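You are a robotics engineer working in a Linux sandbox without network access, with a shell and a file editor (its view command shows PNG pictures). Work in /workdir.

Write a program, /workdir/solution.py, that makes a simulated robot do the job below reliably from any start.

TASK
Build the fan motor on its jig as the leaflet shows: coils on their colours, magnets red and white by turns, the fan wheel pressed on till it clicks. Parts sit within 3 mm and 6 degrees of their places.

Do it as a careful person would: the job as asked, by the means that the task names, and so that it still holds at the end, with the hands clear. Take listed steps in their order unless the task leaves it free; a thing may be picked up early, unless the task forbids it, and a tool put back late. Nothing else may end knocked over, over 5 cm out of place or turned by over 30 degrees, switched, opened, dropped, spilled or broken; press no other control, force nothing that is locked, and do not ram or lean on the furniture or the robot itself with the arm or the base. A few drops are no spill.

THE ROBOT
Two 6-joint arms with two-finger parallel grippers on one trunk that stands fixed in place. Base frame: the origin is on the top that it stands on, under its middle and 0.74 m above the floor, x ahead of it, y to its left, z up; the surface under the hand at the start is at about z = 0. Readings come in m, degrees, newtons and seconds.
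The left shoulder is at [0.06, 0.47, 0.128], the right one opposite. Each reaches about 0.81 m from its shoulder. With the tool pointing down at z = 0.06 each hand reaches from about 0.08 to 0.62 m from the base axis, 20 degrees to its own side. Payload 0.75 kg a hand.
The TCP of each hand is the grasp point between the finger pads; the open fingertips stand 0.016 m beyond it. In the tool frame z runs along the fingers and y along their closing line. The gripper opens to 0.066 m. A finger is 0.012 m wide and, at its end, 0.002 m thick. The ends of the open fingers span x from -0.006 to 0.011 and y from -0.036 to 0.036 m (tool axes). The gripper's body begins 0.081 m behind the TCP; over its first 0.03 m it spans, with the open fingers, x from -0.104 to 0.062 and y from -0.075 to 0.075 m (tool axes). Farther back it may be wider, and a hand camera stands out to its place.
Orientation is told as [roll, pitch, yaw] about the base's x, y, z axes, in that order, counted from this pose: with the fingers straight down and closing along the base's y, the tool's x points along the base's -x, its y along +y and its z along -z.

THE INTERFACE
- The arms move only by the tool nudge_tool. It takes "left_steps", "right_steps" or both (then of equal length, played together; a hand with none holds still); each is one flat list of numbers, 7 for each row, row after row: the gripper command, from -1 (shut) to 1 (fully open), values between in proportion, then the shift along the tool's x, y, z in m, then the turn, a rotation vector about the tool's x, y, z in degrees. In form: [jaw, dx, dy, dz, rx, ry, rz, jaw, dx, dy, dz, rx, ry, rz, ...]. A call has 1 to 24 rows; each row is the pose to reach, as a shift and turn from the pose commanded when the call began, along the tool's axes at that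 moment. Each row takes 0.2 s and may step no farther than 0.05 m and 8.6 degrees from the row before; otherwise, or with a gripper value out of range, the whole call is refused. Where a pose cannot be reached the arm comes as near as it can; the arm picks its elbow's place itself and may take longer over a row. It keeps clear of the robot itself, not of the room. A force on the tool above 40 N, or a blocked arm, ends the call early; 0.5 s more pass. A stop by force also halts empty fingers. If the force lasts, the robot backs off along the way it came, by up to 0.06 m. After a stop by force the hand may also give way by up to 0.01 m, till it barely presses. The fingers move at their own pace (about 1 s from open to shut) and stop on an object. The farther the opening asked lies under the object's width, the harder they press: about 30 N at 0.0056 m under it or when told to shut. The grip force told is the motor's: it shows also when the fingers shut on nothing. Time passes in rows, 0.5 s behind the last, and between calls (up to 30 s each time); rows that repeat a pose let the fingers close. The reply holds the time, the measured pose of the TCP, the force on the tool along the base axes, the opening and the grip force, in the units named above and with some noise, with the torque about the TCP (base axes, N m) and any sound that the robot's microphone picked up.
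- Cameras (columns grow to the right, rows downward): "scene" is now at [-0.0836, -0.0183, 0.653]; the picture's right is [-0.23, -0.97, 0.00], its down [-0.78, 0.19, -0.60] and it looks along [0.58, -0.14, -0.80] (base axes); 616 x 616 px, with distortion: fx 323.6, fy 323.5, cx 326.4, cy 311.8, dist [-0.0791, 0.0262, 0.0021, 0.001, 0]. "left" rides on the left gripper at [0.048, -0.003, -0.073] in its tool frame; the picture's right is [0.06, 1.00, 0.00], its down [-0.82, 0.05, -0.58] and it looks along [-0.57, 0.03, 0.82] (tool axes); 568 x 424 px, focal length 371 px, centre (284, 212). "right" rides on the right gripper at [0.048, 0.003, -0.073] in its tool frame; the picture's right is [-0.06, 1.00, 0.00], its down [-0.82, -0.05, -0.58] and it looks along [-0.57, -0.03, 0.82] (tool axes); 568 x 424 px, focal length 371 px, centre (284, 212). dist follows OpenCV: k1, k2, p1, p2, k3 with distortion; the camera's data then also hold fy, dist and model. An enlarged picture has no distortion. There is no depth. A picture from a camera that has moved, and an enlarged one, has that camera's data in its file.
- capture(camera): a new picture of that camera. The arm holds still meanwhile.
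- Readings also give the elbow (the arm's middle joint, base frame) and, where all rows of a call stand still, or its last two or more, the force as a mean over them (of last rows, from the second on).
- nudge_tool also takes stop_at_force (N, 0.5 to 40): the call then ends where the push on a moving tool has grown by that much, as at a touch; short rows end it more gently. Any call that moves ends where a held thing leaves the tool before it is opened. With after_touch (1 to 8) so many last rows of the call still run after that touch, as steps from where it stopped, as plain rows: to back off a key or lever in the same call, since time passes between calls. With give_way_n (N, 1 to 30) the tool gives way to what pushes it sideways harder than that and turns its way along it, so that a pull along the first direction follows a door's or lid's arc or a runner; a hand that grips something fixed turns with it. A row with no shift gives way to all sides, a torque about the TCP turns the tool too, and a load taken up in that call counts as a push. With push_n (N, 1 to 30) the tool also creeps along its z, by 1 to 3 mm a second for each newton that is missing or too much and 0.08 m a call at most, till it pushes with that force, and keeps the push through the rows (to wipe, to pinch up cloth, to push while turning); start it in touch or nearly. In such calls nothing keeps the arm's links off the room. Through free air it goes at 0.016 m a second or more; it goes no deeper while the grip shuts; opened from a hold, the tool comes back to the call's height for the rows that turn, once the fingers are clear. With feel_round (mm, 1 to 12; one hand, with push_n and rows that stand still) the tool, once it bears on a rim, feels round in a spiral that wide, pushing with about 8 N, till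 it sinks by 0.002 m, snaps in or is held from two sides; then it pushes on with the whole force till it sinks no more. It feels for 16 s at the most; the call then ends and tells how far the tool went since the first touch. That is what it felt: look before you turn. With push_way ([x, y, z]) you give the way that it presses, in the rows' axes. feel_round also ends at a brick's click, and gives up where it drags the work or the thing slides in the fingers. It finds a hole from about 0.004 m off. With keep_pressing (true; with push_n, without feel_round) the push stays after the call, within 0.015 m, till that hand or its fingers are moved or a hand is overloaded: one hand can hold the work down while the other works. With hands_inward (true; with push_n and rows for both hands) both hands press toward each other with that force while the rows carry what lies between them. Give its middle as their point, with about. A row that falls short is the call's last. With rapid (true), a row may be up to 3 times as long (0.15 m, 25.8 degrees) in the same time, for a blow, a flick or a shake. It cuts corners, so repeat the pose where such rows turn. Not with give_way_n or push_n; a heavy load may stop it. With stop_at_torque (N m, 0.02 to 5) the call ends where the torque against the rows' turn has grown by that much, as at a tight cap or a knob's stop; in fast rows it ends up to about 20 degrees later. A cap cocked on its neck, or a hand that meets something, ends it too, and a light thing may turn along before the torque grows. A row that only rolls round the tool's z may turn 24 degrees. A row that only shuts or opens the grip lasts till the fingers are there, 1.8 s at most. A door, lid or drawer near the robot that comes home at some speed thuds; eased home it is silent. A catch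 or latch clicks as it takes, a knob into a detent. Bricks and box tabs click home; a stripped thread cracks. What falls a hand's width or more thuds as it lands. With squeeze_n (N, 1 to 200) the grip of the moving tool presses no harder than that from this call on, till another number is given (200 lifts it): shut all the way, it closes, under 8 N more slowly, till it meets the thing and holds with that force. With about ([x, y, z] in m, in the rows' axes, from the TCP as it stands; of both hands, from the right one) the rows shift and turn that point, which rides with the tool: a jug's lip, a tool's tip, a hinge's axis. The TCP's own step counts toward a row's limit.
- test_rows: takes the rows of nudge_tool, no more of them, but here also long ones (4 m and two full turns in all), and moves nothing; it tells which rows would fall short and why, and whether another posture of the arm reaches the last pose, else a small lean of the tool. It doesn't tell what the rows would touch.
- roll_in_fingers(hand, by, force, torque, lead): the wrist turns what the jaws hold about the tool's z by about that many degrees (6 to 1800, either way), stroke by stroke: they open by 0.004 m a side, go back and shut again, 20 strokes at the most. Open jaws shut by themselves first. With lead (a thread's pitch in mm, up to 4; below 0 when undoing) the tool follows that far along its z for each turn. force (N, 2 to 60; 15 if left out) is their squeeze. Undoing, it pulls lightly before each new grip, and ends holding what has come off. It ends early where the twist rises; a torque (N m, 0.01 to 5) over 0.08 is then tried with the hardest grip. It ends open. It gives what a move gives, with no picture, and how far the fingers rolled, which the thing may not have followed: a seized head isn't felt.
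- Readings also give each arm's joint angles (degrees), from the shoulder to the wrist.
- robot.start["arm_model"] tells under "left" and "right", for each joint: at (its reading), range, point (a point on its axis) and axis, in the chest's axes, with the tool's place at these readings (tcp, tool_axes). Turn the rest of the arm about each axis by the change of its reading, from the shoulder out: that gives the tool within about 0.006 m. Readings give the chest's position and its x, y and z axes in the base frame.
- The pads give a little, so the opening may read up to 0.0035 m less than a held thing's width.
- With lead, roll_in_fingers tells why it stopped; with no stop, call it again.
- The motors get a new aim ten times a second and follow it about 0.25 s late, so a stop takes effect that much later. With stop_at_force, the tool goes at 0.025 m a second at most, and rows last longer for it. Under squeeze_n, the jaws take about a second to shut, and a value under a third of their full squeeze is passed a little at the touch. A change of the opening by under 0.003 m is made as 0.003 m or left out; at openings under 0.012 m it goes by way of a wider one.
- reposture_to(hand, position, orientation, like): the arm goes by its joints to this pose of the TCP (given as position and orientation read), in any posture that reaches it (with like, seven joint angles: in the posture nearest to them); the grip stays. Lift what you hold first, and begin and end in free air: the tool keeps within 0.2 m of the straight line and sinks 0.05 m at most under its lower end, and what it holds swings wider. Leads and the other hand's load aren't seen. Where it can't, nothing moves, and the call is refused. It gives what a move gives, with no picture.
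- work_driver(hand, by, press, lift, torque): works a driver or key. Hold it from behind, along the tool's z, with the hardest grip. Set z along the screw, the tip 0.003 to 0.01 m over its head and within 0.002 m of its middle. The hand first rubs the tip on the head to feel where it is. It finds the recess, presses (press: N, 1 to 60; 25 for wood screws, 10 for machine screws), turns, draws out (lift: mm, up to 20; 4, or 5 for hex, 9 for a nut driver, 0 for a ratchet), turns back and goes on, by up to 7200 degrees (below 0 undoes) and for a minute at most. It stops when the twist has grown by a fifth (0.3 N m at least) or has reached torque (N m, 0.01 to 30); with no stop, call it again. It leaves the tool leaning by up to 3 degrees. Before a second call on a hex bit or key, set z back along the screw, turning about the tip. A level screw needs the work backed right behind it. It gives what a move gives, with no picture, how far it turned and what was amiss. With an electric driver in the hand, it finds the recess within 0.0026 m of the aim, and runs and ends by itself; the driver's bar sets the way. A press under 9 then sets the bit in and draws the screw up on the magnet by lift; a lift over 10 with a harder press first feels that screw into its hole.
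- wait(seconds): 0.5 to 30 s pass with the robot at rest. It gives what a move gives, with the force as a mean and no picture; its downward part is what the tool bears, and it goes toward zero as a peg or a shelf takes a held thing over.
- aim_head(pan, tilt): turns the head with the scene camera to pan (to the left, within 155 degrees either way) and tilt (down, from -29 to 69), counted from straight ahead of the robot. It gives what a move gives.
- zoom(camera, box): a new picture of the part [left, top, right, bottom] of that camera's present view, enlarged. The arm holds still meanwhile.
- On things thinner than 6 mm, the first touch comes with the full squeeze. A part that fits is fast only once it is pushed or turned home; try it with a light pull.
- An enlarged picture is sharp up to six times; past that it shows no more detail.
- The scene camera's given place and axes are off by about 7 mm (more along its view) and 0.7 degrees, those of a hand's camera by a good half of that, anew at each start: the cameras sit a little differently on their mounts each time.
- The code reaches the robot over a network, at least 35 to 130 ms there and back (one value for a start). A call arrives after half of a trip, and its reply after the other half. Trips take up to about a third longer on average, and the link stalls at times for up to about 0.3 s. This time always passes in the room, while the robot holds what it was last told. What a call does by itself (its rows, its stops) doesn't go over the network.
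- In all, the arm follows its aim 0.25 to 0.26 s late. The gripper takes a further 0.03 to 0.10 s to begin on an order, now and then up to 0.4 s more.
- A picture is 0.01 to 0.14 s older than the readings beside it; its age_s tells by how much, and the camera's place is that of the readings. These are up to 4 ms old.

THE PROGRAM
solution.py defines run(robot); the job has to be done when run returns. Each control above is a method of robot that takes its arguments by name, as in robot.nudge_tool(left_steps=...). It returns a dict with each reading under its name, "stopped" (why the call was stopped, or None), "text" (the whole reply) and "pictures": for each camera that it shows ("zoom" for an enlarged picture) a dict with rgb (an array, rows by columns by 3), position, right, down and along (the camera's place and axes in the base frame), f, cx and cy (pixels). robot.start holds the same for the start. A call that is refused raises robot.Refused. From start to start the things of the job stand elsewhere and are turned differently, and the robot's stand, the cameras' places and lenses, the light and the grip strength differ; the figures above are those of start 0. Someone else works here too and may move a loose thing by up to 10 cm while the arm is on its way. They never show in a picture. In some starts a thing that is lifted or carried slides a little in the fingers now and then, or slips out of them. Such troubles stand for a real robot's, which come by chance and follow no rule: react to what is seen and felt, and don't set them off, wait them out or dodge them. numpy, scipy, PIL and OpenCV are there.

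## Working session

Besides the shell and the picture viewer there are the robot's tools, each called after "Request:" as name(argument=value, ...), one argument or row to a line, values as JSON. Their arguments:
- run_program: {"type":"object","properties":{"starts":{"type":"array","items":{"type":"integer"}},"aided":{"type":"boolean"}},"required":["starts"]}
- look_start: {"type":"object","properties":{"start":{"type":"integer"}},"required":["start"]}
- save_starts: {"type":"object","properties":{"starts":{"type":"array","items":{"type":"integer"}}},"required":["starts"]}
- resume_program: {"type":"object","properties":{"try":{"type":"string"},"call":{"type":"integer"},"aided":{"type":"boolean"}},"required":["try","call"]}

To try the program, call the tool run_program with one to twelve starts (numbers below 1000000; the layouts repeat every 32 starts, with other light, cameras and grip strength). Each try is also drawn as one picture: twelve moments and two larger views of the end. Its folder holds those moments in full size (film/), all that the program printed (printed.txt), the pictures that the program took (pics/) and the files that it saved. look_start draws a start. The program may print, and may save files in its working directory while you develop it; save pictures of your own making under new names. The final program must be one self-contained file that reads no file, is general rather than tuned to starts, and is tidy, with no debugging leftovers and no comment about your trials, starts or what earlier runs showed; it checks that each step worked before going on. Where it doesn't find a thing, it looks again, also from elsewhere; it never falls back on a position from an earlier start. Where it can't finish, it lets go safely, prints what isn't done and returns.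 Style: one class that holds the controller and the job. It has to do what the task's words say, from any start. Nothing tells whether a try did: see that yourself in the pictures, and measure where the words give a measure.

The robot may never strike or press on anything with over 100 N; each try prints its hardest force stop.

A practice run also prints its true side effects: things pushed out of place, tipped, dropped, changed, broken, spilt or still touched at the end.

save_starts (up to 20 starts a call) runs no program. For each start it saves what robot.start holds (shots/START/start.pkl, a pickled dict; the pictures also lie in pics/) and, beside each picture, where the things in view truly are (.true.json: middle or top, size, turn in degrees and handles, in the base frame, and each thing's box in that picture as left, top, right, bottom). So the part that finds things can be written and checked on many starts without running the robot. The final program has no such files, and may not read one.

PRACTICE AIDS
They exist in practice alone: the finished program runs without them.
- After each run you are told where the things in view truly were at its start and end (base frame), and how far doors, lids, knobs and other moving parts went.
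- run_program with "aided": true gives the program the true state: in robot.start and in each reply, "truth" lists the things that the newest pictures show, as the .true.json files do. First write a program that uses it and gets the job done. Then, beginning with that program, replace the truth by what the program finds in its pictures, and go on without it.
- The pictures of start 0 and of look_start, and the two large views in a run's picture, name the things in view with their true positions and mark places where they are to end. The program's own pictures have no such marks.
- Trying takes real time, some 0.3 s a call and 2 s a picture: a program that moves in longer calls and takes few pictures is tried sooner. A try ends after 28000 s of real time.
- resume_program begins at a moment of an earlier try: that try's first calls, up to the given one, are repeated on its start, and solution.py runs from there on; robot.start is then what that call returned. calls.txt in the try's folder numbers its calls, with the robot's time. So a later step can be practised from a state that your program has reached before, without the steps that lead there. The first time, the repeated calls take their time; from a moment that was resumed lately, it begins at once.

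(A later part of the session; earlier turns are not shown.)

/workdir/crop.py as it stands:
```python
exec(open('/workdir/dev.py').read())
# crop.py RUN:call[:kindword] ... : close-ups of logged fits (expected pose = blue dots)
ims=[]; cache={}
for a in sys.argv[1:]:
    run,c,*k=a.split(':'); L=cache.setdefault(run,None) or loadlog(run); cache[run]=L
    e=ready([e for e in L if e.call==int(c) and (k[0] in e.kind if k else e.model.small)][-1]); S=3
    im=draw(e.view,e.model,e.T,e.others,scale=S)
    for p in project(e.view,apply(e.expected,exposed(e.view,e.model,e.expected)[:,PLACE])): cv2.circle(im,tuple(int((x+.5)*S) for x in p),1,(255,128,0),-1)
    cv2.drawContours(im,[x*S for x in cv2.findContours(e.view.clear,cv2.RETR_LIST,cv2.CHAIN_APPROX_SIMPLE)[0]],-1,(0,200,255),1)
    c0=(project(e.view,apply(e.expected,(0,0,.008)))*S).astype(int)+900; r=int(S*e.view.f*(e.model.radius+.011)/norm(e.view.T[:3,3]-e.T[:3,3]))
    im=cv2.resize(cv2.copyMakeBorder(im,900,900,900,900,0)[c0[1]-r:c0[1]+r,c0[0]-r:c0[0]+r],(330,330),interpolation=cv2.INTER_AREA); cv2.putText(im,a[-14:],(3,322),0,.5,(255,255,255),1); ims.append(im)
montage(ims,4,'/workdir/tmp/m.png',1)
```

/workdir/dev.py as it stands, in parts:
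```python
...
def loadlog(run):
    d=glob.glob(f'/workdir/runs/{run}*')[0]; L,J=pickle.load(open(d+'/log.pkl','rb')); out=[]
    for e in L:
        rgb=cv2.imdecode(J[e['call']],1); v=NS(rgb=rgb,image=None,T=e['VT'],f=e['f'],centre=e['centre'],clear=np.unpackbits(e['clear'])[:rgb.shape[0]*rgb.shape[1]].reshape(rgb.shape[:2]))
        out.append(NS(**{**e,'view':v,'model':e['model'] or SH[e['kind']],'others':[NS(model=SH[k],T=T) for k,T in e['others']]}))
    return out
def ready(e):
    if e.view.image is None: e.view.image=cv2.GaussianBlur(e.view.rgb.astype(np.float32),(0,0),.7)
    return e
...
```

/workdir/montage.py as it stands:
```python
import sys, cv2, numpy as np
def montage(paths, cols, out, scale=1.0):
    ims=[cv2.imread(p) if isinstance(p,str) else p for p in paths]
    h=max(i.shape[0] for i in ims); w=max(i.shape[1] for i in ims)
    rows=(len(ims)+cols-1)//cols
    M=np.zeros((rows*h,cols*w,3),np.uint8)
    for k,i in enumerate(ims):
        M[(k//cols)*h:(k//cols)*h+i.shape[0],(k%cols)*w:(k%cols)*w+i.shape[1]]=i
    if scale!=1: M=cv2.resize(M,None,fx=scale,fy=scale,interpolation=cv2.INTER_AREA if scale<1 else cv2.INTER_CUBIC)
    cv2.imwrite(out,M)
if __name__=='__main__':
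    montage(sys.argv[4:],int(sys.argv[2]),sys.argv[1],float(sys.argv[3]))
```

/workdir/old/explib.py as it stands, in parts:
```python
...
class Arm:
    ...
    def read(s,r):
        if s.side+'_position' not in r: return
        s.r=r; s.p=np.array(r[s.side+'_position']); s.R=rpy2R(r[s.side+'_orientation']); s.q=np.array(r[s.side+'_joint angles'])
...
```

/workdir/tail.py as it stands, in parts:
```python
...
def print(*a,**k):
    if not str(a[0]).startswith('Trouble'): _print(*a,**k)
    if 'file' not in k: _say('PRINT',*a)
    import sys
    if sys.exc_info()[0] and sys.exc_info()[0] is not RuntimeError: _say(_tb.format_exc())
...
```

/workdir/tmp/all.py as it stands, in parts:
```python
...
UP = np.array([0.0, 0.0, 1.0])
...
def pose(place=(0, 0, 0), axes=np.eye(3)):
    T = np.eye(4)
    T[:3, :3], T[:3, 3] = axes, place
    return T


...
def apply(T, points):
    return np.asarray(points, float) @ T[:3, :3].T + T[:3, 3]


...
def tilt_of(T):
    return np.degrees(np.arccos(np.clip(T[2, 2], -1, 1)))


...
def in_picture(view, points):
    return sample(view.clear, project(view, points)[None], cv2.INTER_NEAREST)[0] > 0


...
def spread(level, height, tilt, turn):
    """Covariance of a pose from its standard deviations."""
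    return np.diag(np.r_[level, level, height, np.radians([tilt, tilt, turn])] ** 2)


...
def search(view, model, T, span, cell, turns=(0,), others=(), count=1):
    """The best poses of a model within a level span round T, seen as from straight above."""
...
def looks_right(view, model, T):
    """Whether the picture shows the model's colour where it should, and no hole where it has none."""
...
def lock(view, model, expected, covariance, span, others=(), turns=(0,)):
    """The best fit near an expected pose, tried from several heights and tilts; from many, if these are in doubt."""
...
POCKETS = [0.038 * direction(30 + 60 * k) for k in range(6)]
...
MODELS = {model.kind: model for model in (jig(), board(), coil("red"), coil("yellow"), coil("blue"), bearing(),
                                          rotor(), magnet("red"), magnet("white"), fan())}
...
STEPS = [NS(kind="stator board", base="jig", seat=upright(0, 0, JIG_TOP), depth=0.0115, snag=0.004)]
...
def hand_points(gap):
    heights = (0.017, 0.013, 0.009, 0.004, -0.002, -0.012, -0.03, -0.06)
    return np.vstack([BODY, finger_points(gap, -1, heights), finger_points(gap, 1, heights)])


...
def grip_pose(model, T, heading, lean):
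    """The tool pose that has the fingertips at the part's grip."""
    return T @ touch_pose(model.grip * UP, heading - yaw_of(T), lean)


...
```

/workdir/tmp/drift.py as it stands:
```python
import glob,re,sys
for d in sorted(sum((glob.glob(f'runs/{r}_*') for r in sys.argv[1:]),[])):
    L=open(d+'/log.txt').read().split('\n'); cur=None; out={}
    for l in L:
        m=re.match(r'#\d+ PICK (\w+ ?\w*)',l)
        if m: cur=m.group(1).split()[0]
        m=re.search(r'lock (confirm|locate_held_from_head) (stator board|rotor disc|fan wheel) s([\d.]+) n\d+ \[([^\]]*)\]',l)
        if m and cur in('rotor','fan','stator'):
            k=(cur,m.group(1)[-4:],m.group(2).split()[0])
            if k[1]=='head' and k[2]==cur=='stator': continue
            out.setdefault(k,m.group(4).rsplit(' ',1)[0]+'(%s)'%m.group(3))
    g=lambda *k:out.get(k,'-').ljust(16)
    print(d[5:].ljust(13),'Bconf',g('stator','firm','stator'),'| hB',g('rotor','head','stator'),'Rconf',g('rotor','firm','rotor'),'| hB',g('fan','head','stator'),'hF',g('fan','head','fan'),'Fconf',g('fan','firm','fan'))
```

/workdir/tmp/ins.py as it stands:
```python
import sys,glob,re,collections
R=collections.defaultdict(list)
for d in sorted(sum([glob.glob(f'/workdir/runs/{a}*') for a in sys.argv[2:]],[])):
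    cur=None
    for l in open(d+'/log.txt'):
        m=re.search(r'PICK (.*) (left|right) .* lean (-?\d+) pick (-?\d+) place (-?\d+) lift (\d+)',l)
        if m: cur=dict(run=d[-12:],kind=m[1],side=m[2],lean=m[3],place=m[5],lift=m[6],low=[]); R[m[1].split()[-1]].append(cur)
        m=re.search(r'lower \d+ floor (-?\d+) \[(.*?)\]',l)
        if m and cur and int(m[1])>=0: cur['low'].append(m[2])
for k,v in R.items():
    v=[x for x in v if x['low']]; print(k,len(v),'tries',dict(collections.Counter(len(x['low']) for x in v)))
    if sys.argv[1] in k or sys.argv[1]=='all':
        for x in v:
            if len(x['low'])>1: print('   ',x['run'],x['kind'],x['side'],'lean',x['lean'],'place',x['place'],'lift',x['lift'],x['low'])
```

Request:
run_program(
  starts=[17,18,19,20,21,240,232,233],
)

```text
start 17: the program ran to its end; ended at 658 s after 659 calls; force stops 0; side effects: none; picture: runs/037_start17/film.png
truly, at the start (base frame, m): stator board middle [0.148, -0.097, 0.017], turned 172.0 degrees; red coil middle [0.078, 0.101, 0.008], turned 74.0 degrees; yellow coil middle [0.196, 0.179, 0.008], turned 167.0 degrees; blue coil middle [0.349, 0.09, 0.008], turned -49.0 degrees; red coil middle [0.215, 0.314, 0.008], turned 111.0 degrees; yellow coil middle [0.275, 0.276, 0.008], turned -164.0 degrees; blue coil middle [0.079, 0.173, 0.008], turned 129.0 degrees; red coil middle [0.327, 0.366, 0.008], turned -151.0 degrees; yellow coil middle [0.166, 0.312, 0.008], turned -130.0 degrees; blue coil middle [0.172, 0.366, 0.008], turned -94.0 degrees; double row bearing middle [0.21, 0.023, 0.006], turned -150.0 degrees; rotor disc middle [0.418, -0.022, 0.014], turned -111.0 degrees; red magnet middle [0.124, -0.265, 0.007], turned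 171.0 degrees; white magnet middle [0.141, -0.364, 0.007], turned 164.0 degrees; red magnet middle [0.322, -0.294, 0.007], turned -81.0 degrees; white magnet middle [0.191, -0.309, 0.007], turned -52.0 degrees
truly, at the end (base frame, m): stator board middle [0.29, -0.049, 0.029], turned -90.0 degrees; red coil middle [0.309, -0.081, 0.025], turned 34.0 degrees; yellow coil middle [0.326, -0.062, 0.025], turned 148.0 degrees; blue coil middle [0.284, -0.087, 0.025], turned -29.0 degrees; red coil middle [0.308, -0.016, 0.025], turned 142.0 degrees; yellow coil middle [0.261, -0.074, 0.025], turned 167.0 degrees; blue coil middle [0.325, -0.035, 0.025], turned 158.0 degrees; red coil middle [0.252, -0.049, 0.025], turned 159.0 degrees; yellow coil middle [0.283, -0.011, 0.025], turned -80.0 degrees; blue coil middle [0.261, -0.024, 0.025], turned -13.0 degrees; double row bearing middle [0.29, -0.049, 0.041], turned -84.0 degrees; rotor disc middle [0.29, -0.05, 0.048], turned -90.0 degrees; red magnet middle [0.257, -0.068, 0.045], turned 130.0 degrees; white magnet middle [0.256, -0.031, 0.045], turned 178.0 degrees; fan wheel middle [0.29, -0.05, 0.065], turned 90.0 degrees; parts bin middle [0.645, 0.48, 0.035], turned -91.0 degrees
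The fan motor is built.
t=840 built 20 clicked True notseated 0 setdown 0

start 18: the program ran to its end; ended at 760 s after 656 calls; force stops 0; side effects: none; picture: runs/037_start18/film.png
truly, at the start (base frame, m): stator board middle [0.193, 0.054, 0.017], turned 87.0 degrees; red coil middle [0.286, 0.053, 0.008], turned -59.0 degrees; yellow coil middle [0.282, 0.189, 0.008], turned 93.0 degrees; blue coil middle [0.504, 0.191, 0.008], turned -105.0 degrees; red coil middle [0.229, 0.29, 0.008], turned -18.0 degrees; yellow coil middle [0.328, 0.232, 0.008], turned -89.0 degrees; blue coil middle [0.324, 0.157, 0.008], turned -58.0 degrees; red coil middle [0.471, 0.244, 0.008], turned 143.0 degrees; yellow coil middle [0.12, 0.263, 0.008], turned 172.0 degrees; blue coil middle [0.157, 0.359, 0.008], turned -27.0 degrees; double row bearing middle [0.319, 0.33, 0.006], turned -151.0 degrees; rotor disc middle [0.158, -0.184, 0.014], turned -91.0 degrees; red magnet middle [0.233, -0.356, 0.007], turned -101.0 degrees; white magnet middle [0.313, -0.505, 0.007], turned -174.0 degrees; red magnet middle [0.223, -0.393, 0.007], turned -94.0 degrees; white magnet middle [0.375, -0.486, 0.007], turned -160.0 degrees
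truly, at the end (base frame, m): stator board middle [0.34, -0.1, 0.029], turned -90.0 degrees; red coil middle [0.302, -0.1, 0.025], turned -59.0 degrees; yellow coil middle [0.311, -0.124, 0.025], turned 62.0 degrees; blue coil middle [0.333, -0.137, 0.025], turned -112.0 degrees; red coil middle [0.359, -0.067, 0.025], turned 13.0 degrees; yellow coil middle [0.334, -0.062, 0.025], turned -62.0 degrees; blue coil middle [0.376, -0.087, 0.025], turned -68.0 degrees; red coil middle [0.359, -0.133, 0.025], turned 107.0 degrees; yellow coil middle [0.376, -0.113, 0.025], turned -18.0 degrees; blue coil middle [0.311, -0.075, 0.025], turned 96.0 degrees; double row bearing middle [0.34, -0.1, 0.041], turned 178.0 degrees; rotor disc middle [0.34, -0.1, 0.048], turned -90.0 degrees; red magnet middle [0.34, -0.062, 0.045], turned -62.0 degrees; white magnet middle [0.308, -0.081, 0.045], turned -102.0 degrees; red magnet middle [0.307, -0.119, 0.045], turned -56.0 degrees; white magnet middle [0.34, -0.138, 0.045], turned -108.0 degrees
The fan motor is built.
t=1025 built 20 clicked True notseated 0 setdown 0

start 19: the program ran to its end; ended at 657 s after 664 calls; force stops 0; side effects: none; picture: runs/037_start19/film.png
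truly, at the start (base frame, m): stator board middle [0.207, 0.054, 0.017], turned -5.0 degrees; red coil middle [0.206, 0.214, 0.008], turned 28.0 degrees; yellow coil middle [0.24, 0.292, 0.008], turned -118.0 degrees; blue coil middle [0.294, 0.286, 0.008], turned -60.0 degrees; red coil middle [0.279, 0.23, 0.008], turned -171.0 degrees; yellow coil middle [0.363, 0.346, 0.008], turned -30.0 degrees; blue coil middle [0.159, 0.28, 0.008], turned -152.0 degrees; red coil middle [0.388, 0.403, 0.008], turned -118.0 degrees; yellow coil middle [0.113, 0.267, 0.008], turned -67.0 degrees; blue coil middle [0.273, 0.433, 0.008], turned -59.0 degrees; double row bearing middle [0.267, 0.355, 0.006], turned -40.0 degrees; rotor disc middle [0.224, -0.2, 0.014], turned -37.0 degrees; red magnet middle [0.339, -0.228, 0.007], turned -42.0 degrees; white magnet middle [0.201, -0.376, 0.007], turned 116.0 degrees; red magnet middle [0.311, -0.322, 0.007], turned -102.0 degrees; white magnet middle [0.369, -0.348, 0.007], turned 19.0 degrees
truly, at the end (base frame, m): stator board middle [0.34, 0.001, 0.029], turned -90.0 degrees; red coil middle [0.359, -0.032, 0.025], turned -12.0 degrees; yellow coil middle [0.311, -0.024, 0.025], turned -139.0 degrees; blue coil middle [0.334, -0.036, 0.025], turned -50.0 degrees; red coil middle [0.302, 0.001, 0.025], turned 172.0 degrees; yellow coil middle [0.333, 0.038, 0.025], turned -13.0 degrees; blue coil middle [0.376, 0.014, 0.025], turned -142.0 degrees; red coil middle [0.359, 0.034, 0.025], turned -118.0 degrees; yellow coil middle [0.376, -0.012, 0.025], turned -80.0 degrees; blue coil middle [0.31, 0.025, 0.025], turned -169.0 degrees; double row bearing middle [0.34, 0.001, 0.041], turned -67.0 degrees; rotor disc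 middle [0.341, 0.0, 0.048], turned -29.0 degrees; red magnet middle [0.373, -0.018, 0.045], turned -33.0 degrees; white magnet middle [0.308, 0.019, 0.045], turned 125.0 degrees; red magnet middle [0.308, -0.019, 0.045], turned -79.0 degrees; white magnet middle [0.374, 0.019, 0.045], turned 48.0 degrees
The fan motor is built.
t=846 built 20 clicked True notseated 2 setdown 0

start 20: the program ran to its end; ended at 726 s after 668 calls; force stops 0; side effects: none; picture: runs/037_start20/film.png
truly, at the start (base frame, m): stator board middle [0.142, -0.007, 0.017], turned -130.0 degrees; red coil middle [0.193, 0.232, 0.008], turned -43.0 degrees; yellow coil middle [0.179, 0.14, 0.008], turned -114.0 degrees; blue coil middle [0.435, 0.201, 0.008], turned 2.0 degrees; red coil middle [0.244, 0.295, 0.008], turned 57.0 degrees; yellow coil middle [0.343, 0.229, 0.008], turned 96.0 degrees; blue coil middle [0.296, 0.225, 0.008], turned -64.0 degrees; red coil middle [0.358, 0.418, 0.008], turned -52.0 degrees; yellow coil middle [0.309, 0.353, 0.008], turned -104.0 degrees; blue coil middle [0.405, 0.423, 0.008], turned 140.0 degrees; double row bearing middle [0.491, -0.074, 0.006], turned -66.0 degrees; rotor disc middle [0.27, -0.16, 0.014], turned -82.0 degrees; red magnet middle [0.167, -0.235, 0.007], turned -140.0 degrees; white magnet middle [0.077, -0.323, 0.007], turned 100.0 degrees; red magnet middle [0.175, -0.309, 0.007], turned -111.0 degrees; white magnet middle [0.245, -0.381, 0.007], turned 175.0 degrees
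truly, at the end (base frame, m): stator board middle [0.34, 0.0, 0.029], turned -90.0 degrees; red coil middle [0.301, 0.0, 0.025], turned 27.0 degrees; yellow coil middle [0.311, -0.025, 0.025], turned -143.0 degrees; blue coil middle [0.311, 0.024, 0.025], turned 20.0 degrees; rotor disc middle [0.339, -0.001, 0.048], turned -90.0 degrees; red magnet middle [0.306, 0.018, 0.045], turned -101.0 degrees; white magnet middle [0.306, -0.02, 0.045], turned -70.0 degrees; fan wheel middle [0.339, -0.001, 0.065], turned -90.0 degrees; parts bin middle [0.695, 0.53, 0.035], turned -91.0 degrees; parts bin middle [0.695, -0.53, 0.035], turned -91.0 degrees
The fan motor is built.
t=952 built 20 clicked True notseated 0 setdown 0

start 21: the program ran to its end; ended at 651 s after 672 calls; force stops 0; side effects: none; picture: runs/037_start21/film.png
truly, at the start (base frame, m): stator board middle [0.304, 0.132, 0.017], turned -33.0 degrees; red coil middle [0.109, 0.11, 0.008], turned -124.0 degrees; yellow coil middle [0.202, 0.247, 0.008], turned 3.0 degrees; blue coil middle [0.424, 0.156, 0.008], turned 176.0 degrees; red coil middle [0.14, 0.243, 0.008], turned -103.0 degrees; yellow coil middle [0.434, 0.267, 0.008], turned -56.0 degrees; blue coil middle [0.294, 0.287, 0.008], turned 10.0 degrees; red coil middle [0.391, 0.278, 0.008], turned -16.0 degrees; yellow coil middle [0.094, 0.287, 0.008], turned 76.0 degrees; blue coil middle [0.256, 0.381, 0.008], turned -126.0 degrees; double row bearing middle [0.125, 0.008, 0.006], turned 119.0 degrees; rotor disc middle [0.191, -0.25, 0.014], turned 168.0 degrees; red magnet middle [0.098, -0.242, 0.007], turned 35.0 degrees; white magnet middle [0.235, -0.503, 0.007], turned -6.0 degrees; red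 magnet middle [0.311, -0.269, 0.007], turned -86.0 degrees; white magnet middle [0.175, -0.393, 0.007], turned -139.0 degrees
truly, at the end (base frame, m): stator board middle [0.29, -0.05, 0.029], turned -90.0 degrees; red coil middle [0.252, -0.05, 0.025], turned -113.0 degrees; yellow coil middle [0.326, -0.064, 0.025], turned -26.0 degrees; blue coil middle [0.283, -0.088, 0.025], turned -174.0 degrees; yellow coil middle [0.261, -0.075, 0.025], turned -96.0 degrees; blue coil middle [0.26, -0.025, 0.025], turned -72.0 degrees; red coil middle [0.309, -0.018, 0.025], turned 5.0 degrees; yellow coil middle [0.283, -0.013, 0.025], turned 145.0 degrees; blue coil middle [0.326, -0.037, 0.025], turned -167.0 degrees; double row bearing middle [0.29, -0.05, 0.041], turned 95.0 degrees; rotor disc middle [0.29, -0.051, 0.048], turned 150.0 degrees; red magnet middle [0.322, -0.031, 0.045], turned 3.0 degrees; red magnet middle [0.257, -0.032, 0.045], turned -79.0 degrees; white magnet middle [0.257, -0.07, 0.045], turned 84.0 degrees; fan wheel middle [0.29, -0.051, 0.065], turned 30.0 degrees; parts bin middle [0.645, 0.48, 0.035], turned -91.0 degrees
The fan motor is built.
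t=835 built 20 clicked True notseated 0 setdown 0

start 240: the program ran to its end; ended at 688 s after 643 calls; force stops 0; side effects: none; picture: runs/037_start240/film.png
truly, at the start (base frame, m): stator board middle [0.207, 0.119, 0.017], turned 8.0 degrees; red coil middle [0.33, 0.143, 0.008], turned 165.0 degrees; yellow coil middle [0.343, 0.215, 0.008], turned -33.0 degrees; blue coil middle [0.381, 0.164, 0.008], turned -26.0 degrees; red coil middle [0.271, 0.216, 0.008], turned 12.0 degrees; yellow coil middle [0.504, 0.387, 0.008], turned 133.0 degrees; blue coil middle [0.144, 0.239, 0.008], turned -91.0 degrees; red coil middle [0.443, 0.442, 0.008], turned -160.0 degrees; yellow coil middle [0.12, 0.319, 0.008], turned -122.0 degrees; blue coil middle [0.346, 0.349, 0.008], turned -75.0 degrees; double row bearing middle [0.144, 0.011, 0.006], turned 173.0 degrees; rotor disc middle [0.149, -0.14, 0.014], turned -8.0 degrees; red magnet middle [0.24, -0.292, 0.007], turned 29.0 degrees; white magnet middle [0.152, -0.29, 0.007], turned 125.0 degrees; red magnet middle [0.268, -0.202, 0.007], turned -108.0 degrees; white magnet middle [0.161, -0.241, 0.007], turned -112.0 degrees
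truly, at the end (base frame, m): stator board middle [0.34, 0.0, 0.029], turned -90.0 degrees; red coil middle [0.303, 0.0, 0.025], turned 145.0 degrees; yellow coil middle [0.312, -0.025, 0.025], turned -54.0 degrees; blue coil middle [0.334, -0.038, 0.025], turned -17.0 degrees; red coil middle [0.359, 0.032, 0.025], turned 53.0 degrees; yellow coil middle [0.376, -0.013, 0.025], turned 54.0 degrees; blue coil middle [0.312, 0.024, 0.025], turned -141.0 degrees; yellow coil middle [0.334, 0.038, 0.025], turned -62.0 degrees; blue coil middle [0.376, 0.013, 0.025], turned -116.0 degrees; double row bearing middle [0.34, 0.0, 0.041], turned 153.0 degrees; rotor disc middle [0.34, 0.001, 0.048], turned -30.0 degrees; red magnet middle [0.307, 0.019, 0.045], turned 37.0 degrees; red magnet middle [0.372, 0.02, 0.045], turned -108.0 degrees; white magnet middle [0.307, -0.019, 0.045], turned -140.0 degrees; fan wheel middle [0.34, 0.001, 0.065], turned -90.0 degrees; parts bin middle [0.695, -0.53, 0.035], turned -91.0 degrees
The fan motor is built.
t=852 built 20 clicked True notseated 0 setdown 0

start 232: the program ran to its end; ended at 663 s after 707 calls; force stops 0; side effects: none; picture: runs/037_start232/film.png
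truly, at the start (base frame, m): stator board middle [0.518, 0.142, 0.017], turned 33.0 degrees; red coil middle [0.138, 0.02, 0.008], turned -4.0 degrees; yellow coil middle [0.196, 0.164, 0.008], turned -149.0 degrees; blue coil middle [0.244, 0.087, 0.008], turned -171.0 degrees; red coil middle [0.382, 0.14, 0.008], turned -104.0 degrees; yellow coil middle [0.351, 0.205, 0.008], turned -11.0 degrees; blue coil middle [0.111, 0.189, 0.008], turned 177.0 degrees; red coil middle [0.436, 0.246, 0.008], turned -85.0 degrees; yellow coil middle [0.074, 0.265, 0.008], turned 147.0 degrees; blue coil middle [0.296, 0.217, 0.008], turned 132.0 degrees; double row bearing middle [0.256, -0.239, 0.006], turned -74.0 degrees; rotor disc middle [0.503, -0.491, 0.014], turned -89.0 degrees; red magnet middle [0.156, -0.341, 0.007], turned -58.0 degrees; white magnet middle [0.18, -0.455, 0.007], turned 64.0 degrees; red magnet middle [0.279, -0.44, 0.007], turned -52.0 degrees; white magnet middle [0.279, -0.538, 0.007], turned 87.0 degrees
truly, at the end (base frame, m): stator board middle [0.34, -0.101, 0.029], turned -90.0 degrees; red coil middle [0.302, -0.101, 0.025], turned -14.0 degrees; yellow coil middle [0.376, -0.114, 0.025], turned -179.0 degrees; blue coil middle [0.333, -0.139, 0.025], turned 112.0 degrees; red coil middle [0.359, -0.134, 0.025], turned -135.0 degrees; yellow coil middle [0.311, -0.125, 0.025], turned -40.0 degrees; blue coil middle [0.312, -0.077, 0.025], turned 157.0 degrees; red coil middle [0.359, -0.068, 0.025], turned -85.0 degrees; yellow coil middle [0.334, -0.063, 0.025], turned -172.0 degrees; blue coil middle [0.376, -0.089, 0.025], turned 132.0 degrees; rotor disc middle [0.341, -0.101, 0.048], turned -32.0 degrees; red magnet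 middle [0.343, -0.063, 0.045], turned -2.0 degrees; white magnet middle [0.309, -0.081, 0.045], turned 148.0 degrees; red magnet middle [0.308, -0.119, 0.045], turned 135.0 degrees; fan wheel middle [0.341, -0.101, 0.065], turned 88.0 degrees; fan motor leaflet middle [0.579, -0.295, 0.133], turned -67.0 degrees
The fan motor is built.
t=856 built 20 clicked True notseated 0 setdown 0

start 233: the program ran to its end; ended at 645 s after 648 calls; force stops 0; side effects: none; picture: runs/037_start233/film.png
truly, at the start (base frame, m): stator board middle [0.208, 0.101, 0.017], turned -109.0 degrees; red coil middle [0.073, 0.159, 0.008], turned 15.0 degrees; yellow coil middle [0.332, 0.16, 0.008], turned -110.0 degrees; blue coil middle [0.436, 0.202, 0.008], turned 62.0 degrees; red coil middle [0.348, 0.22, 0.008], turned -122.0 degrees; yellow coil middle [0.477, 0.372, 0.008], turned -21.0 degrees; blue coil middle [0.115, 0.353, 0.008], turned -29.0 degrees; red coil middle [0.45, 0.444, 0.008], turned -77.0 degrees; yellow coil middle [0.384, 0.357, 0.008], turned -2.0 degrees; blue coil middle [0.386, 0.447, 0.008], turned -40.0 degrees; double row bearing middle [0.479, 0.008, 0.006], turned -65.0 degrees; rotor disc middle [0.175, -0.069, 0.014], turned 157.0 degrees; red magnet middle [0.165, -0.359, 0.007], turned 139.0 degrees; white magnet middle [0.296, -0.294, 0.007], turned 38.0 degrees; red magnet middle [0.282, -0.115, 0.007], turned -71.0 degrees; white magnet middle [0.424, -0.243, 0.007], turned -95.0 degrees
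truly, at the end (base frame, m): stator board middle [0.341, 0.0, 0.029], turned -90.0 degrees; red coil middle [0.303, -0.001, 0.025], turned 35.0 degrees; blue coil middle [0.312, 0.025, 0.025], turned 81.0 degrees; yellow coil middle [0.311, -0.025, 0.025], turned -52.0 degrees; rotor disc middle [0.342, 0.0, 0.048], turned 150.0 degrees; red magnet middle [0.308, 0.018, 0.045], turned -81.0 degrees; white magnet middle [0.309, -0.019, 0.045], turned -42.0 degrees; fan wheel middle [0.342, 0.0, 0.065], turned -50.0 degrees; parts bin middle [0.695, 0.53, 0.035], turned -91.0 degrees; parts bin middle [0.695, -0.53, 0.035], turned -91.0 degrees
The fan motor is built.
t=825 built 20 clicked True notseated 0 setdown 0
```

```bash
cd /workdir
for d in runs/037_* runs/036_* runs/030_*; do echo $d $(grep -E "TURNED" $d/log.txt | cut -d' ' -f3,4 | tr '\n' ' ') $(grep -E "PRINT Trouble" $d/log.txt | cut -c1-90| tr '\n' ' '); done; python3 tmp/ins.py all 037; python3 tmp/drift.py 037; ls runs/037_start232 runs/037_start232/film; ls runs/037_start232/pics | head -5; ls pics start0/pics shots | head -40
```

```text
runs/037_start17 0 59.8 #367 PRINT Trouble: the right hand does not get to its place.
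runs/037_start18 9 58.7 #47 PRINT Trouble: the stator board is not where it was seen.
runs/037_start19 8 60.0
runs/037_start20 8 0.1 #364 PRINT Trouble: the right arm was stopped: stopped in row 3 (right hand): the held thi
runs/037_start21 10 0.2
runs/037_start232 0 58.6
runs/037_start233 0 0.2 #249 PRINT Trouble: the blue coil is not where it was seen.
runs/037_start240 10 0.6
runs/036_start44 0 -0.5
runs/036_start45 0 59.8
runs/036_start46 0 -0.5
runs/036_start47 9 0.1 #79 PRINT Trouble: the red coil is not where it was seen. #435 PRINT Trouble: the right arm was stopped: stopped in row 7 (right hand): the held thi
runs/036_start48 8 -0.4 #50 PRINT Trouble: the left arm was stopped: stopped in row 1 (left hand): the held thing #433 PRINT Trouble: the rotor disc is not seen in its seat.
runs/030_start160 8 0.1 #119 PRINT Trouble: the red coil is not where it was seen.
runs/030_start161 8 0.9 #335 PRINT Trouble: the blue coil is not where it was seen.
runs/030_start162 0 -1.4
runs/030_start163 8 59.2
runs/030_start164 0 61.7 #204 PRINT Trouble: the yellow coil is not where it was seen.
runs/030_start165 0 -0.7
runs/030_start166 11 0.6
runs/030_start167 9 60.3 #417 PRINT Trouble: the red magnet is not where it was seen.
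runs/030_start168 0 58.9 0 58.9 #671 PRINT Trouble: the right arm was stopped: stopped in row 4 (right hand): the held thi
runs/030_start169 #177 PRINT Trouble: the left arm was stopped: stopped in row 1 (left hand): the force on t #179 PRINT Trouble: the left arm was stopped: stopped in row 6 (left hand): the held thing #211 PRINT Trouble: the stator board is not where it was seen. #352 PRINT Trouble: the left hand does not get to its place. #355 PRINT Trouble: the left arm was stopped: stopped in row 3 (left hand): the held thing #521 PRINT Trouble: the left hand does not get to its place. #524 PRINT Trouble: the left arm was stopped: stopped in row 3 (left hand): the force on t
runs/030_start170 0 0.5 #258 PRINT Trouble: the blue coil is not where it was seen.
runs/030_start171 9 59.5 #371 PRINT Trouble: the right arm was stopped: stopped in row 1 (right hand): the held thi
board 8 tries {1: 8}
coil 72 tries {1: 72}
bearing 8 tries {1: 8}
disc 8 tries {1: 8}
magnet 48 tries {1: 48}
wheel 8 tries {1: 8}
037_start17   Bconf -0.3 -0.7(0.97)  | hB -                Rconf -0.5 -0.8(0.94)  | hB -                hF -0.5 1.0(0.64)   Fconf -0.1 -0.3(0.88) 
037_start18   Bconf 0.0 0.4(0.96)    | hB -                Rconf -0.4 -0.7(0.84)  | hB -                hF -0.1 -0.4(0.70)  Fconf 0.0 -0.2(0.91)  
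037_start19   Bconf 0.3 0.3(0.97)    | hB -                Rconf 0.3 -0.8(0.88)   | hB -                hF -0.6 -0.8(0.56)  Fconf 0.6 -0.4(0.83)  
037_start20   Bconf -0.2 0.3(0.98)   | hB -                Rconf -0.2 -0.7(0.88)  | hB -                hF -0.2 -0.4(0.62)  Fconf -0.3 0.2(0.92)  
037_start21   Bconf -0.5 0.3(0.97)   | hB -                Rconf -0.3 -1.0(0.84)  | hB -                hF 0.4 -0.2(0.54)   Fconf -0.0 -0.2(0.89) 
037_start232  Bconf 0.3 -0.2(0.97)   | hB -                Rconf 0.7 -0.5(0.95)   | hB -                hF 0.1 0.6(0.62)    Fconf 0.8 0.2(0.84)   
037_start233  Bconf 0.5 -0.2(0.97)   | hB -                Rconf 0.9 0.3(0.87)    | hB -                hF -0.1 0.1(0.54)   Fconf 0.3 -0.2(0.90)  
037_start240  Bconf 0.4 -0.3(0.96)   | hB -                Rconf -0.2 -0.6(0.91)  | hB -                hF -0.1 0.2(0.62)   Fconf -0.4 0.1(0.91)  
runs/037_start232:
calls.txt
film
film.png
log.pkl
log.txt
pics
printed.txt
solution.py
states.pkl

runs/037_start232/film:
00_0s.png
01_34s.png
02_56s.png
03_95s.png
04_119s.png
05_165s.png
06_205s.png
07_283s.png
08_353s.png
09_488s.png
10_571s.png
11_663s.png
000_left.json
000_left.png
000_right.json
000_right.png
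000_scene.json
pics:

shots:
0
1
10
11
2
3
4
5
6
7
8
9

start0/pics:
000_left.json
000_left.png
000_right.json
000_right.png
000_scene.json
000_scene.png
```

```bash
cd /workdir && ls tmp/*.png | head -50; ls runs/037_start232/pics | grep -v json | sed -n 1,20p; awk -F'[# ]' '$2>=352 && $2<=385' runs/037_start17/log.txt | cut -c1-200; grep -B3 -A3 "NOT SEATED" runs/037_start19/log.txt | cut -c1-160
```

```text
tmp/a.png
tmp/m.png
tmp/m1.png
tmp/m2.png
tmp/m3.png
000_left.png
000_right.png
000_scene.png
004_scene.png
005_zoom.png
006_zoom.png
007_zoom.png
008_zoom.png
010_zoom.png
011_zoom.png
012_zoom.png
014_zoom.png
018_left.png
020_left.png
023_left.png
025_left.png
028_left.png
033_right.png
035_right.png
037_right.png
#355    lock locate_loose bearing s1.16 n131 [1.1 1.0 -0.1] [-0.2 -0.3 -0.0]
#355 PICK bearing right [216 24 -0] cost 0.3 lean 0 pick 130 place 60 lift 0 t=426
#357    lock locate_loose bearing s1.01 n114 [-0.3 -1.5 -0.3] [-0.0 -0.7 -0.0]
#367 PRINT Trouble: the right hand does not get to its place.
#367 FREE_HANDS [('left', None, 65.6), ('right', None, 33.2)]
#380 survey missing [] [('jig', '[295 -51]', 0), ('fan wheel', '[309 -195]', 0), ('rotor disc', '[422 -23]', 39), ('white magnet', '[292 -490]', 0), ('white magnet', '[145 -362]', 0), ('red magnet', '
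#383    lock locate_loose bearing s0.94 n106 [-0.5 2.6 0.1] [0.4 0.7 0.0]
#383 PICK bearing right [215 25 0] cost 0.3 lean 0 pick 0 place 60 lift 0 t=455
#385    lock locate_loose bearing s0.64 n72 [0.3 -1.4 0.0] [0.1 0.3 -0.0]
#603    lock confirm white magnet s0.43 n21 [0.2 -0.1 0.9] [1.8 -0.6 -0.0]
#603    lock confirm white magnet s0.98 n50 [-0.3 -0.6 0.8] [1.0 -1.4 -0.0]
#603    lock confirm white magnet s0.93 n45 [0.1 -0.4 0.8] [1.3 -0.8 0.0]
#603 NOT SEATED white magnet [313.9 12.7 38.3] 61 []
#605    lock locate_built rotor disc s0.77 n127 [2.6 2.2 0.6] [0.4 0.0 -0.0]
#605    lock confirm white magnet s0.58 n29 [-0.1 -0.1 0.7] [0.8 1.4 0.0]
#605 NOT SEATED white magnet [313.9 12.7 38.3] 61 []
#607    lock locate_built rotor disc s0.88 n158 [-0.1 0.7 -0.3] [-0.2 -0.0 -0.4]
#607    lock confirm white magnet s0.92 n46 [-0.1 0.0 0.8] [-0.1 -0.3 -0.0]
#607 SEATED white magnet [314.1 12.7 38.3] 62 []
```

```bash
cd /workdir && sed -n 355,370p runs/037_start17/calls.txt | cut -c1-260; python3 - <<'E'
import cv2,glob,numpy as np
fs=[f'runs/037_start19/pics/{n}' for n in ('005_zoom.png','006_zoom.png','007_zoom.png','008_zoom.png','010_zoom.png','011_zoom.png','012_zoom.png','014_zoom.png')]
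import os
fs=sorted(glob.glob('runs/037_start19/pics/0[01]*_zoom.png'))[:8]
ims=[cv2.resize(cv2.imread(f),(330,330)) for f in fs]
cv2.imwrite('tmp/a.png',np.vstack([np.hstack(ims[:4]),np.hstack(ims[4:8])])); print(fs, cv2.imread(fs[0]).shape)
E
python3 crop.py 037_start19:605 037_start19:607 037_start17:357 037_start17:385; ls runs/00* -d | head -20
```

```text
355 371.1 s capture
356 372.2 s nudge_tool
357 372.3 s capture
358 373.4 s nudge_tool
359 374.2 s nudge_tool
360 374.9 s nudge_tool
361 375.7 s nudge_tool
362 376.5 s nudge_tool
363 377.3 s nudge_tool
364 378.1 s nudge_tool
365 378.9 s nudge_tool
366 379.6 s nudge_tool
367 380.4 s nudge_tool
368 381.3 s reposture_to
369 383.1 s nudge_tool
370 385.2 s reposture_to
['runs/037_start19/pics/005_zoom.png', 'runs/037_start19/pics/006_zoom.png', 'runs/037_start19/pics/007_zoom.png', 'runs/037_start19/pics/008_zoom.png', 'runs/037_start19/pics/010_zoom.png', 'runs/037_start19/pics/011_zoom.png', 'runs/037_start19/pics/012_zoom.png', 'runs/037_start19/pics/014_zoom.png'] (616, 616, 3)
runs/002_start0
runs/003_start0
runs/004_start0
runs/005_start0
runs/006_start0
runs/007_start4
runs/008_start1
runs/008_start10
runs/008_start5
runs/009_start7
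```

View /workdir/tmp/m.png

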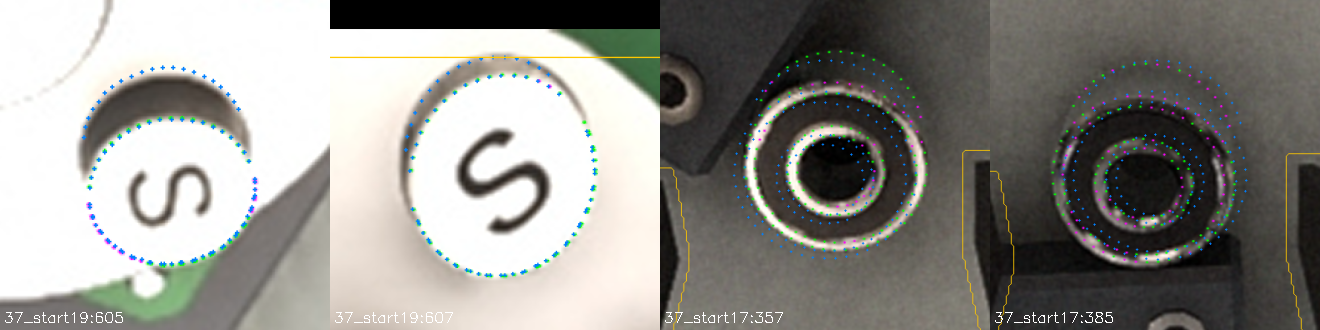

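```bash
cd /workdir && cat > tmp/empty.py <<'E'
exec(open('/workdir/dev.py').read())
R=[]
for d in sorted(sum((glob.glob(f'runs/{r}_*') for r in sys.argv[1:]),[])):
    L=loadlog(os.path.basename(d)); calls={e.call for e in L if e.who=='confirm' and 'magnet' in e.kind}
    for e in L:
        if e.kind=='rotor disc' and e.who=='locate_built' and e.call in calls:
            ready(e); others=e.others+[NS(model=e.model,T=e.T)]
            for p in POCKETS:
                seat=e.T@pose(p+.003*UP)
                if any(o.model.small and norm(o.T[:3,3]-(e.expected@pose(p+.003*UP))[:3,3])<.008 for o in e.others): continue
                if not in_picture(e.view,seat[None,:3,3])[0]: continue
                f=lock(e.view,MODELS['white magnet'],seat,spread(.002,.002,3,3),.004,others); off=inv(seat)@f.T
                R.append((f.score,f.count,norm(off[:2,3])<.002 and abs(off[2,3])<.0025 and tilt_of(off)<4,d[5:],e.call))
R.sort(reverse=True); print(len(R)); print([(round(float(r[0]),2),int(r[1]),bool(r[2])) for r in R[:12]]); print([(round(float(r[0]),2),int(r[1]),r[3],r[4]) for r in R if r[2]][:12])
E
python3 tmp/empty.py 036 037; grep -h "lock confirm white magnet" runs/03[0267]_*/log.txt | awk '{print $6}' | sort | head -30 | tr '\n' ' '
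python3 - <<'E'
exec(open('/workdir/dev.py').read())
L=loadlog('037_start17'); e=[e for e in L if e.call==357][0]; J=[x for x in L if x.kind=='jig'][-1].expected
tool=grip_pose(e.model,e.expected,130,0); p=apply(inv(J)@tool,hand_points(.034)); print('finger to jig box (mm)',((abs(p)-(.068,.085,.012)).max(1).min()*1e3).round(1))
E
ls runs/037_start19/film runs/037_start19/pics | grep -i scene
```

```text
147
[(0.97, 26, False), (0.9, 45, False), (0.84, 43, True), (0.83, 43, False), (0.81, 35, True), (0.81, 49, True), (0.77, 36, False), (0.76, 39, False), (0.76, 38, False), (0.75, 34, False), (0.74, 37, False), (0.73, 36, False)]
[(0.84, 43, '036_start44', 500), (0.81, 35, '037_start19', 510), (0.81, 49, '037_start233', 519), (0.65, 34, '037_start232', 503), (0.59, 13, '037_start232', 503), (0.47, 13, '036_start48', 502), (0.41, 16, '036_start48', 477), (0.41, 14, '037_start21', 551), (0.4, 20, '036_start44', 500), (0.39, 15, '036_start47', 595), (0.39, 16, '037_start20', 441), (0.35, 17, '037_start19', 450)]
s0.26 s0.28 s0.30 s0.31 s0.32 s0.32 s0.34 s0.37 s0.38 s0.39 s0.41 s0.41 s0.43 s0.43 s0.44 s0.44 s0.45 s0.47 s0.48 s0.49 s0.58 s0.58 s0.65 s0.73 s0.76 s0.77 s0.78 s0.80 s0.80 s0.81 finger to jig box (mm) -4.0
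000_scene.json
000_scene.png
004_scene.json
004_scene.png
```

View /workdir/tmp/a.png

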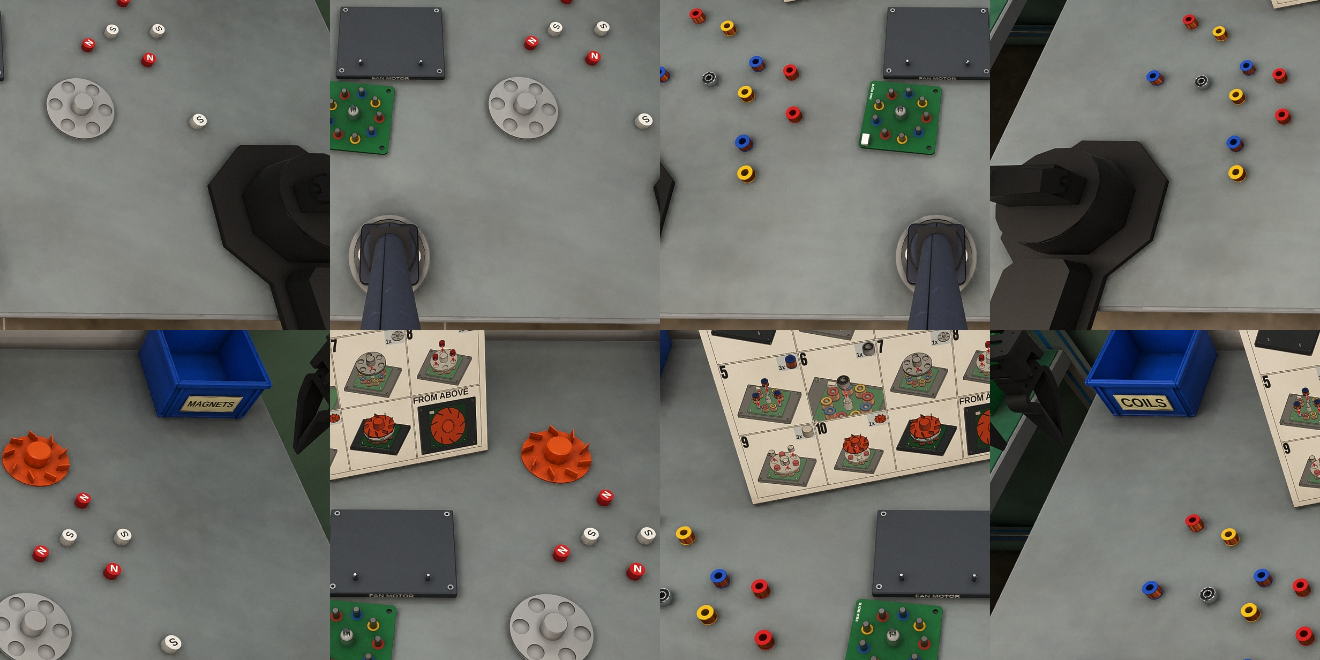

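```bash
cd /workdir && cat > tmp/empty2.py <<'E'
exec(open('/workdir/dev.py').read())
import collections
R=collections.defaultdict(list)
for d in sorted(sum((glob.glob(f'runs/{r}_*') for r in sys.argv[1:]),[])):
    L=loadlog(os.path.basename(d)); calls={e.call for e in L if e.who=='confirm' and e.model.small}
    for e in L:
        if e.kind in('rotor disc','stator board') and e.who=='locate_built' and e.call in calls:
            ready(e); others=e.others+[NS(model=e.model,T=e.T)]
            for s in STEPS:
                if s.base!=e.kind or not MODELS[s.kind].small: continue
                seat=e.T@s.seat
                if any(o.model.small and norm(o.T[:3,3]-(e.expected@s.seat)[:3,3])<.008 for o in e.others): continue
                if not in_picture(e.view,seat[None,:3,3])[0]: continue
                f=lock(e.view,MODELS[s.kind],seat,spread(.002,.002,3,3),.004,others); off=inv(seat)@f.T
                R[s.kind].append((round(float(f.score),2),int(f.count),bool(norm(off[:2,3])<.002 and abs(off[2,3])<.0025 and tilt_of(off)<4),bool(looks_right(e.view,MODELS[s.kind],f.T)),d[5:],e.call))
for k,v in R.items(): v.sort(reverse=True); print(k,len(v),[r[:2]+r[3:4] for r in v if r[2]][:8])
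E
python3 tmp/empty2.py 036 037
```

```text
red coil 37 [(1.0, 14, True), (0.98, 28, True), (0.2, 15, False), (0.17, 13, False)]
yellow coil 104 [(0.5, 8, False), (0.47, 8, False), (0.35, 10, False), (0.28, 18, False), (0.25, 16, False), (0.24, 17, False), (0.24, 11, False), (0.23, 18, True)]
blue coil 192 [(0.29, 11, False), (0.27, 9, False), (0.25, 20, False), (0.23, 12, False), (0.2, 16, False), (0.2, 13, False), (0.19, 10, False), (0.18, 7, False)]
bearing 117 [(0.46, 31, False), (0.44, 30, False), (0.41, 28, False), (0.4, 37, False), (0.39, 39, False), (0.38, 43, False), (0.38, 25, False), (0.36, 31, False)]
red magnet 21 [(0.33, 16, False)]
white magnet 126 [(0.84, 43, False), (0.81, 49, False), (0.81, 35, True), (0.65, 34, False), (0.59, 13, True), (0.47, 13, False), (0.41, 16, False), (0.41, 14, False)]
```

```bash
cd /workdir && python3 - <<'E'
import re,glob,numpy as np
for kind in('coil','red magnet','white magnet','bearing','rotor disc','fan wheel','stator board'):
    A=[]
    for f in glob.glob('/workdir/runs/03[067]_*/log.txt'):
        for l in open(f):
            m=re.search(r'lock confirm (?:\w* )?%s s([\d.]+) n(\d+) '%kind,l)
            if m and '169' not in f: A.append([float(m[1]),int(m[2])])
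    A=np.array(A); G=A[A[:,0]>.5]; print(kind,len(A),'counts',np.sort(G[:,1])[:14],'scores',np.sort(A[:,0])[:8])
E
```

```text
coil 459 counts [53. 54. 55. 55. 56. 56. 56. 56. 56. 57. 58. 59. 59. 59.] scores [0.82 0.83 0.84 0.84 0.84 0.85 0.86 0.86]
red magnet 147 counts [44. 46. 46. 46. 46. 46. 47. 47. 47. 47. 47. 47. 47. 47.] scores [0.89 0.91 0.92 0.94 0.94 0.94 0.94 0.94]
white magnet 149 counts [29. 39. 41. 41. 41. 41. 42. 42. 42. 42. 42. 43. 43. 43.] scores [0.43 0.58 0.78 0.8  0.81 0.81 0.83 0.83]
bearing 51 counts [ 78.  85.  90.  92.  93.  96.  98. 100. 101. 101. 101. 102. 103. 104.] scores [0.69 0.76 0.8  0.82 0.83 0.85 0.87 0.89]
rotor disc 30 counts [188. 189. 190. 190. 195. 198. 198. 200. 202. 205. 205. 207. 209. 209.] scores [0.28 0.29 0.34 0.84 0.84 0.86 0.87 0.87]
fan wheel 24 counts [ 89.  93.  95.  98. 100. 101. 101. 101. 103. 103. 103. 105. 105. 106.] scores [0.77 0.78 0.79 0.83 0.84 0.84 0.85 0.86]
stator board 24 counts [242. 258. 264. 267. 268. 268. 271. 271. 272. 275. 275. 283. 283. 283.] scores [0.92 0.93 0.95 0.95 0.96 0.96 0.96 0.96]
```

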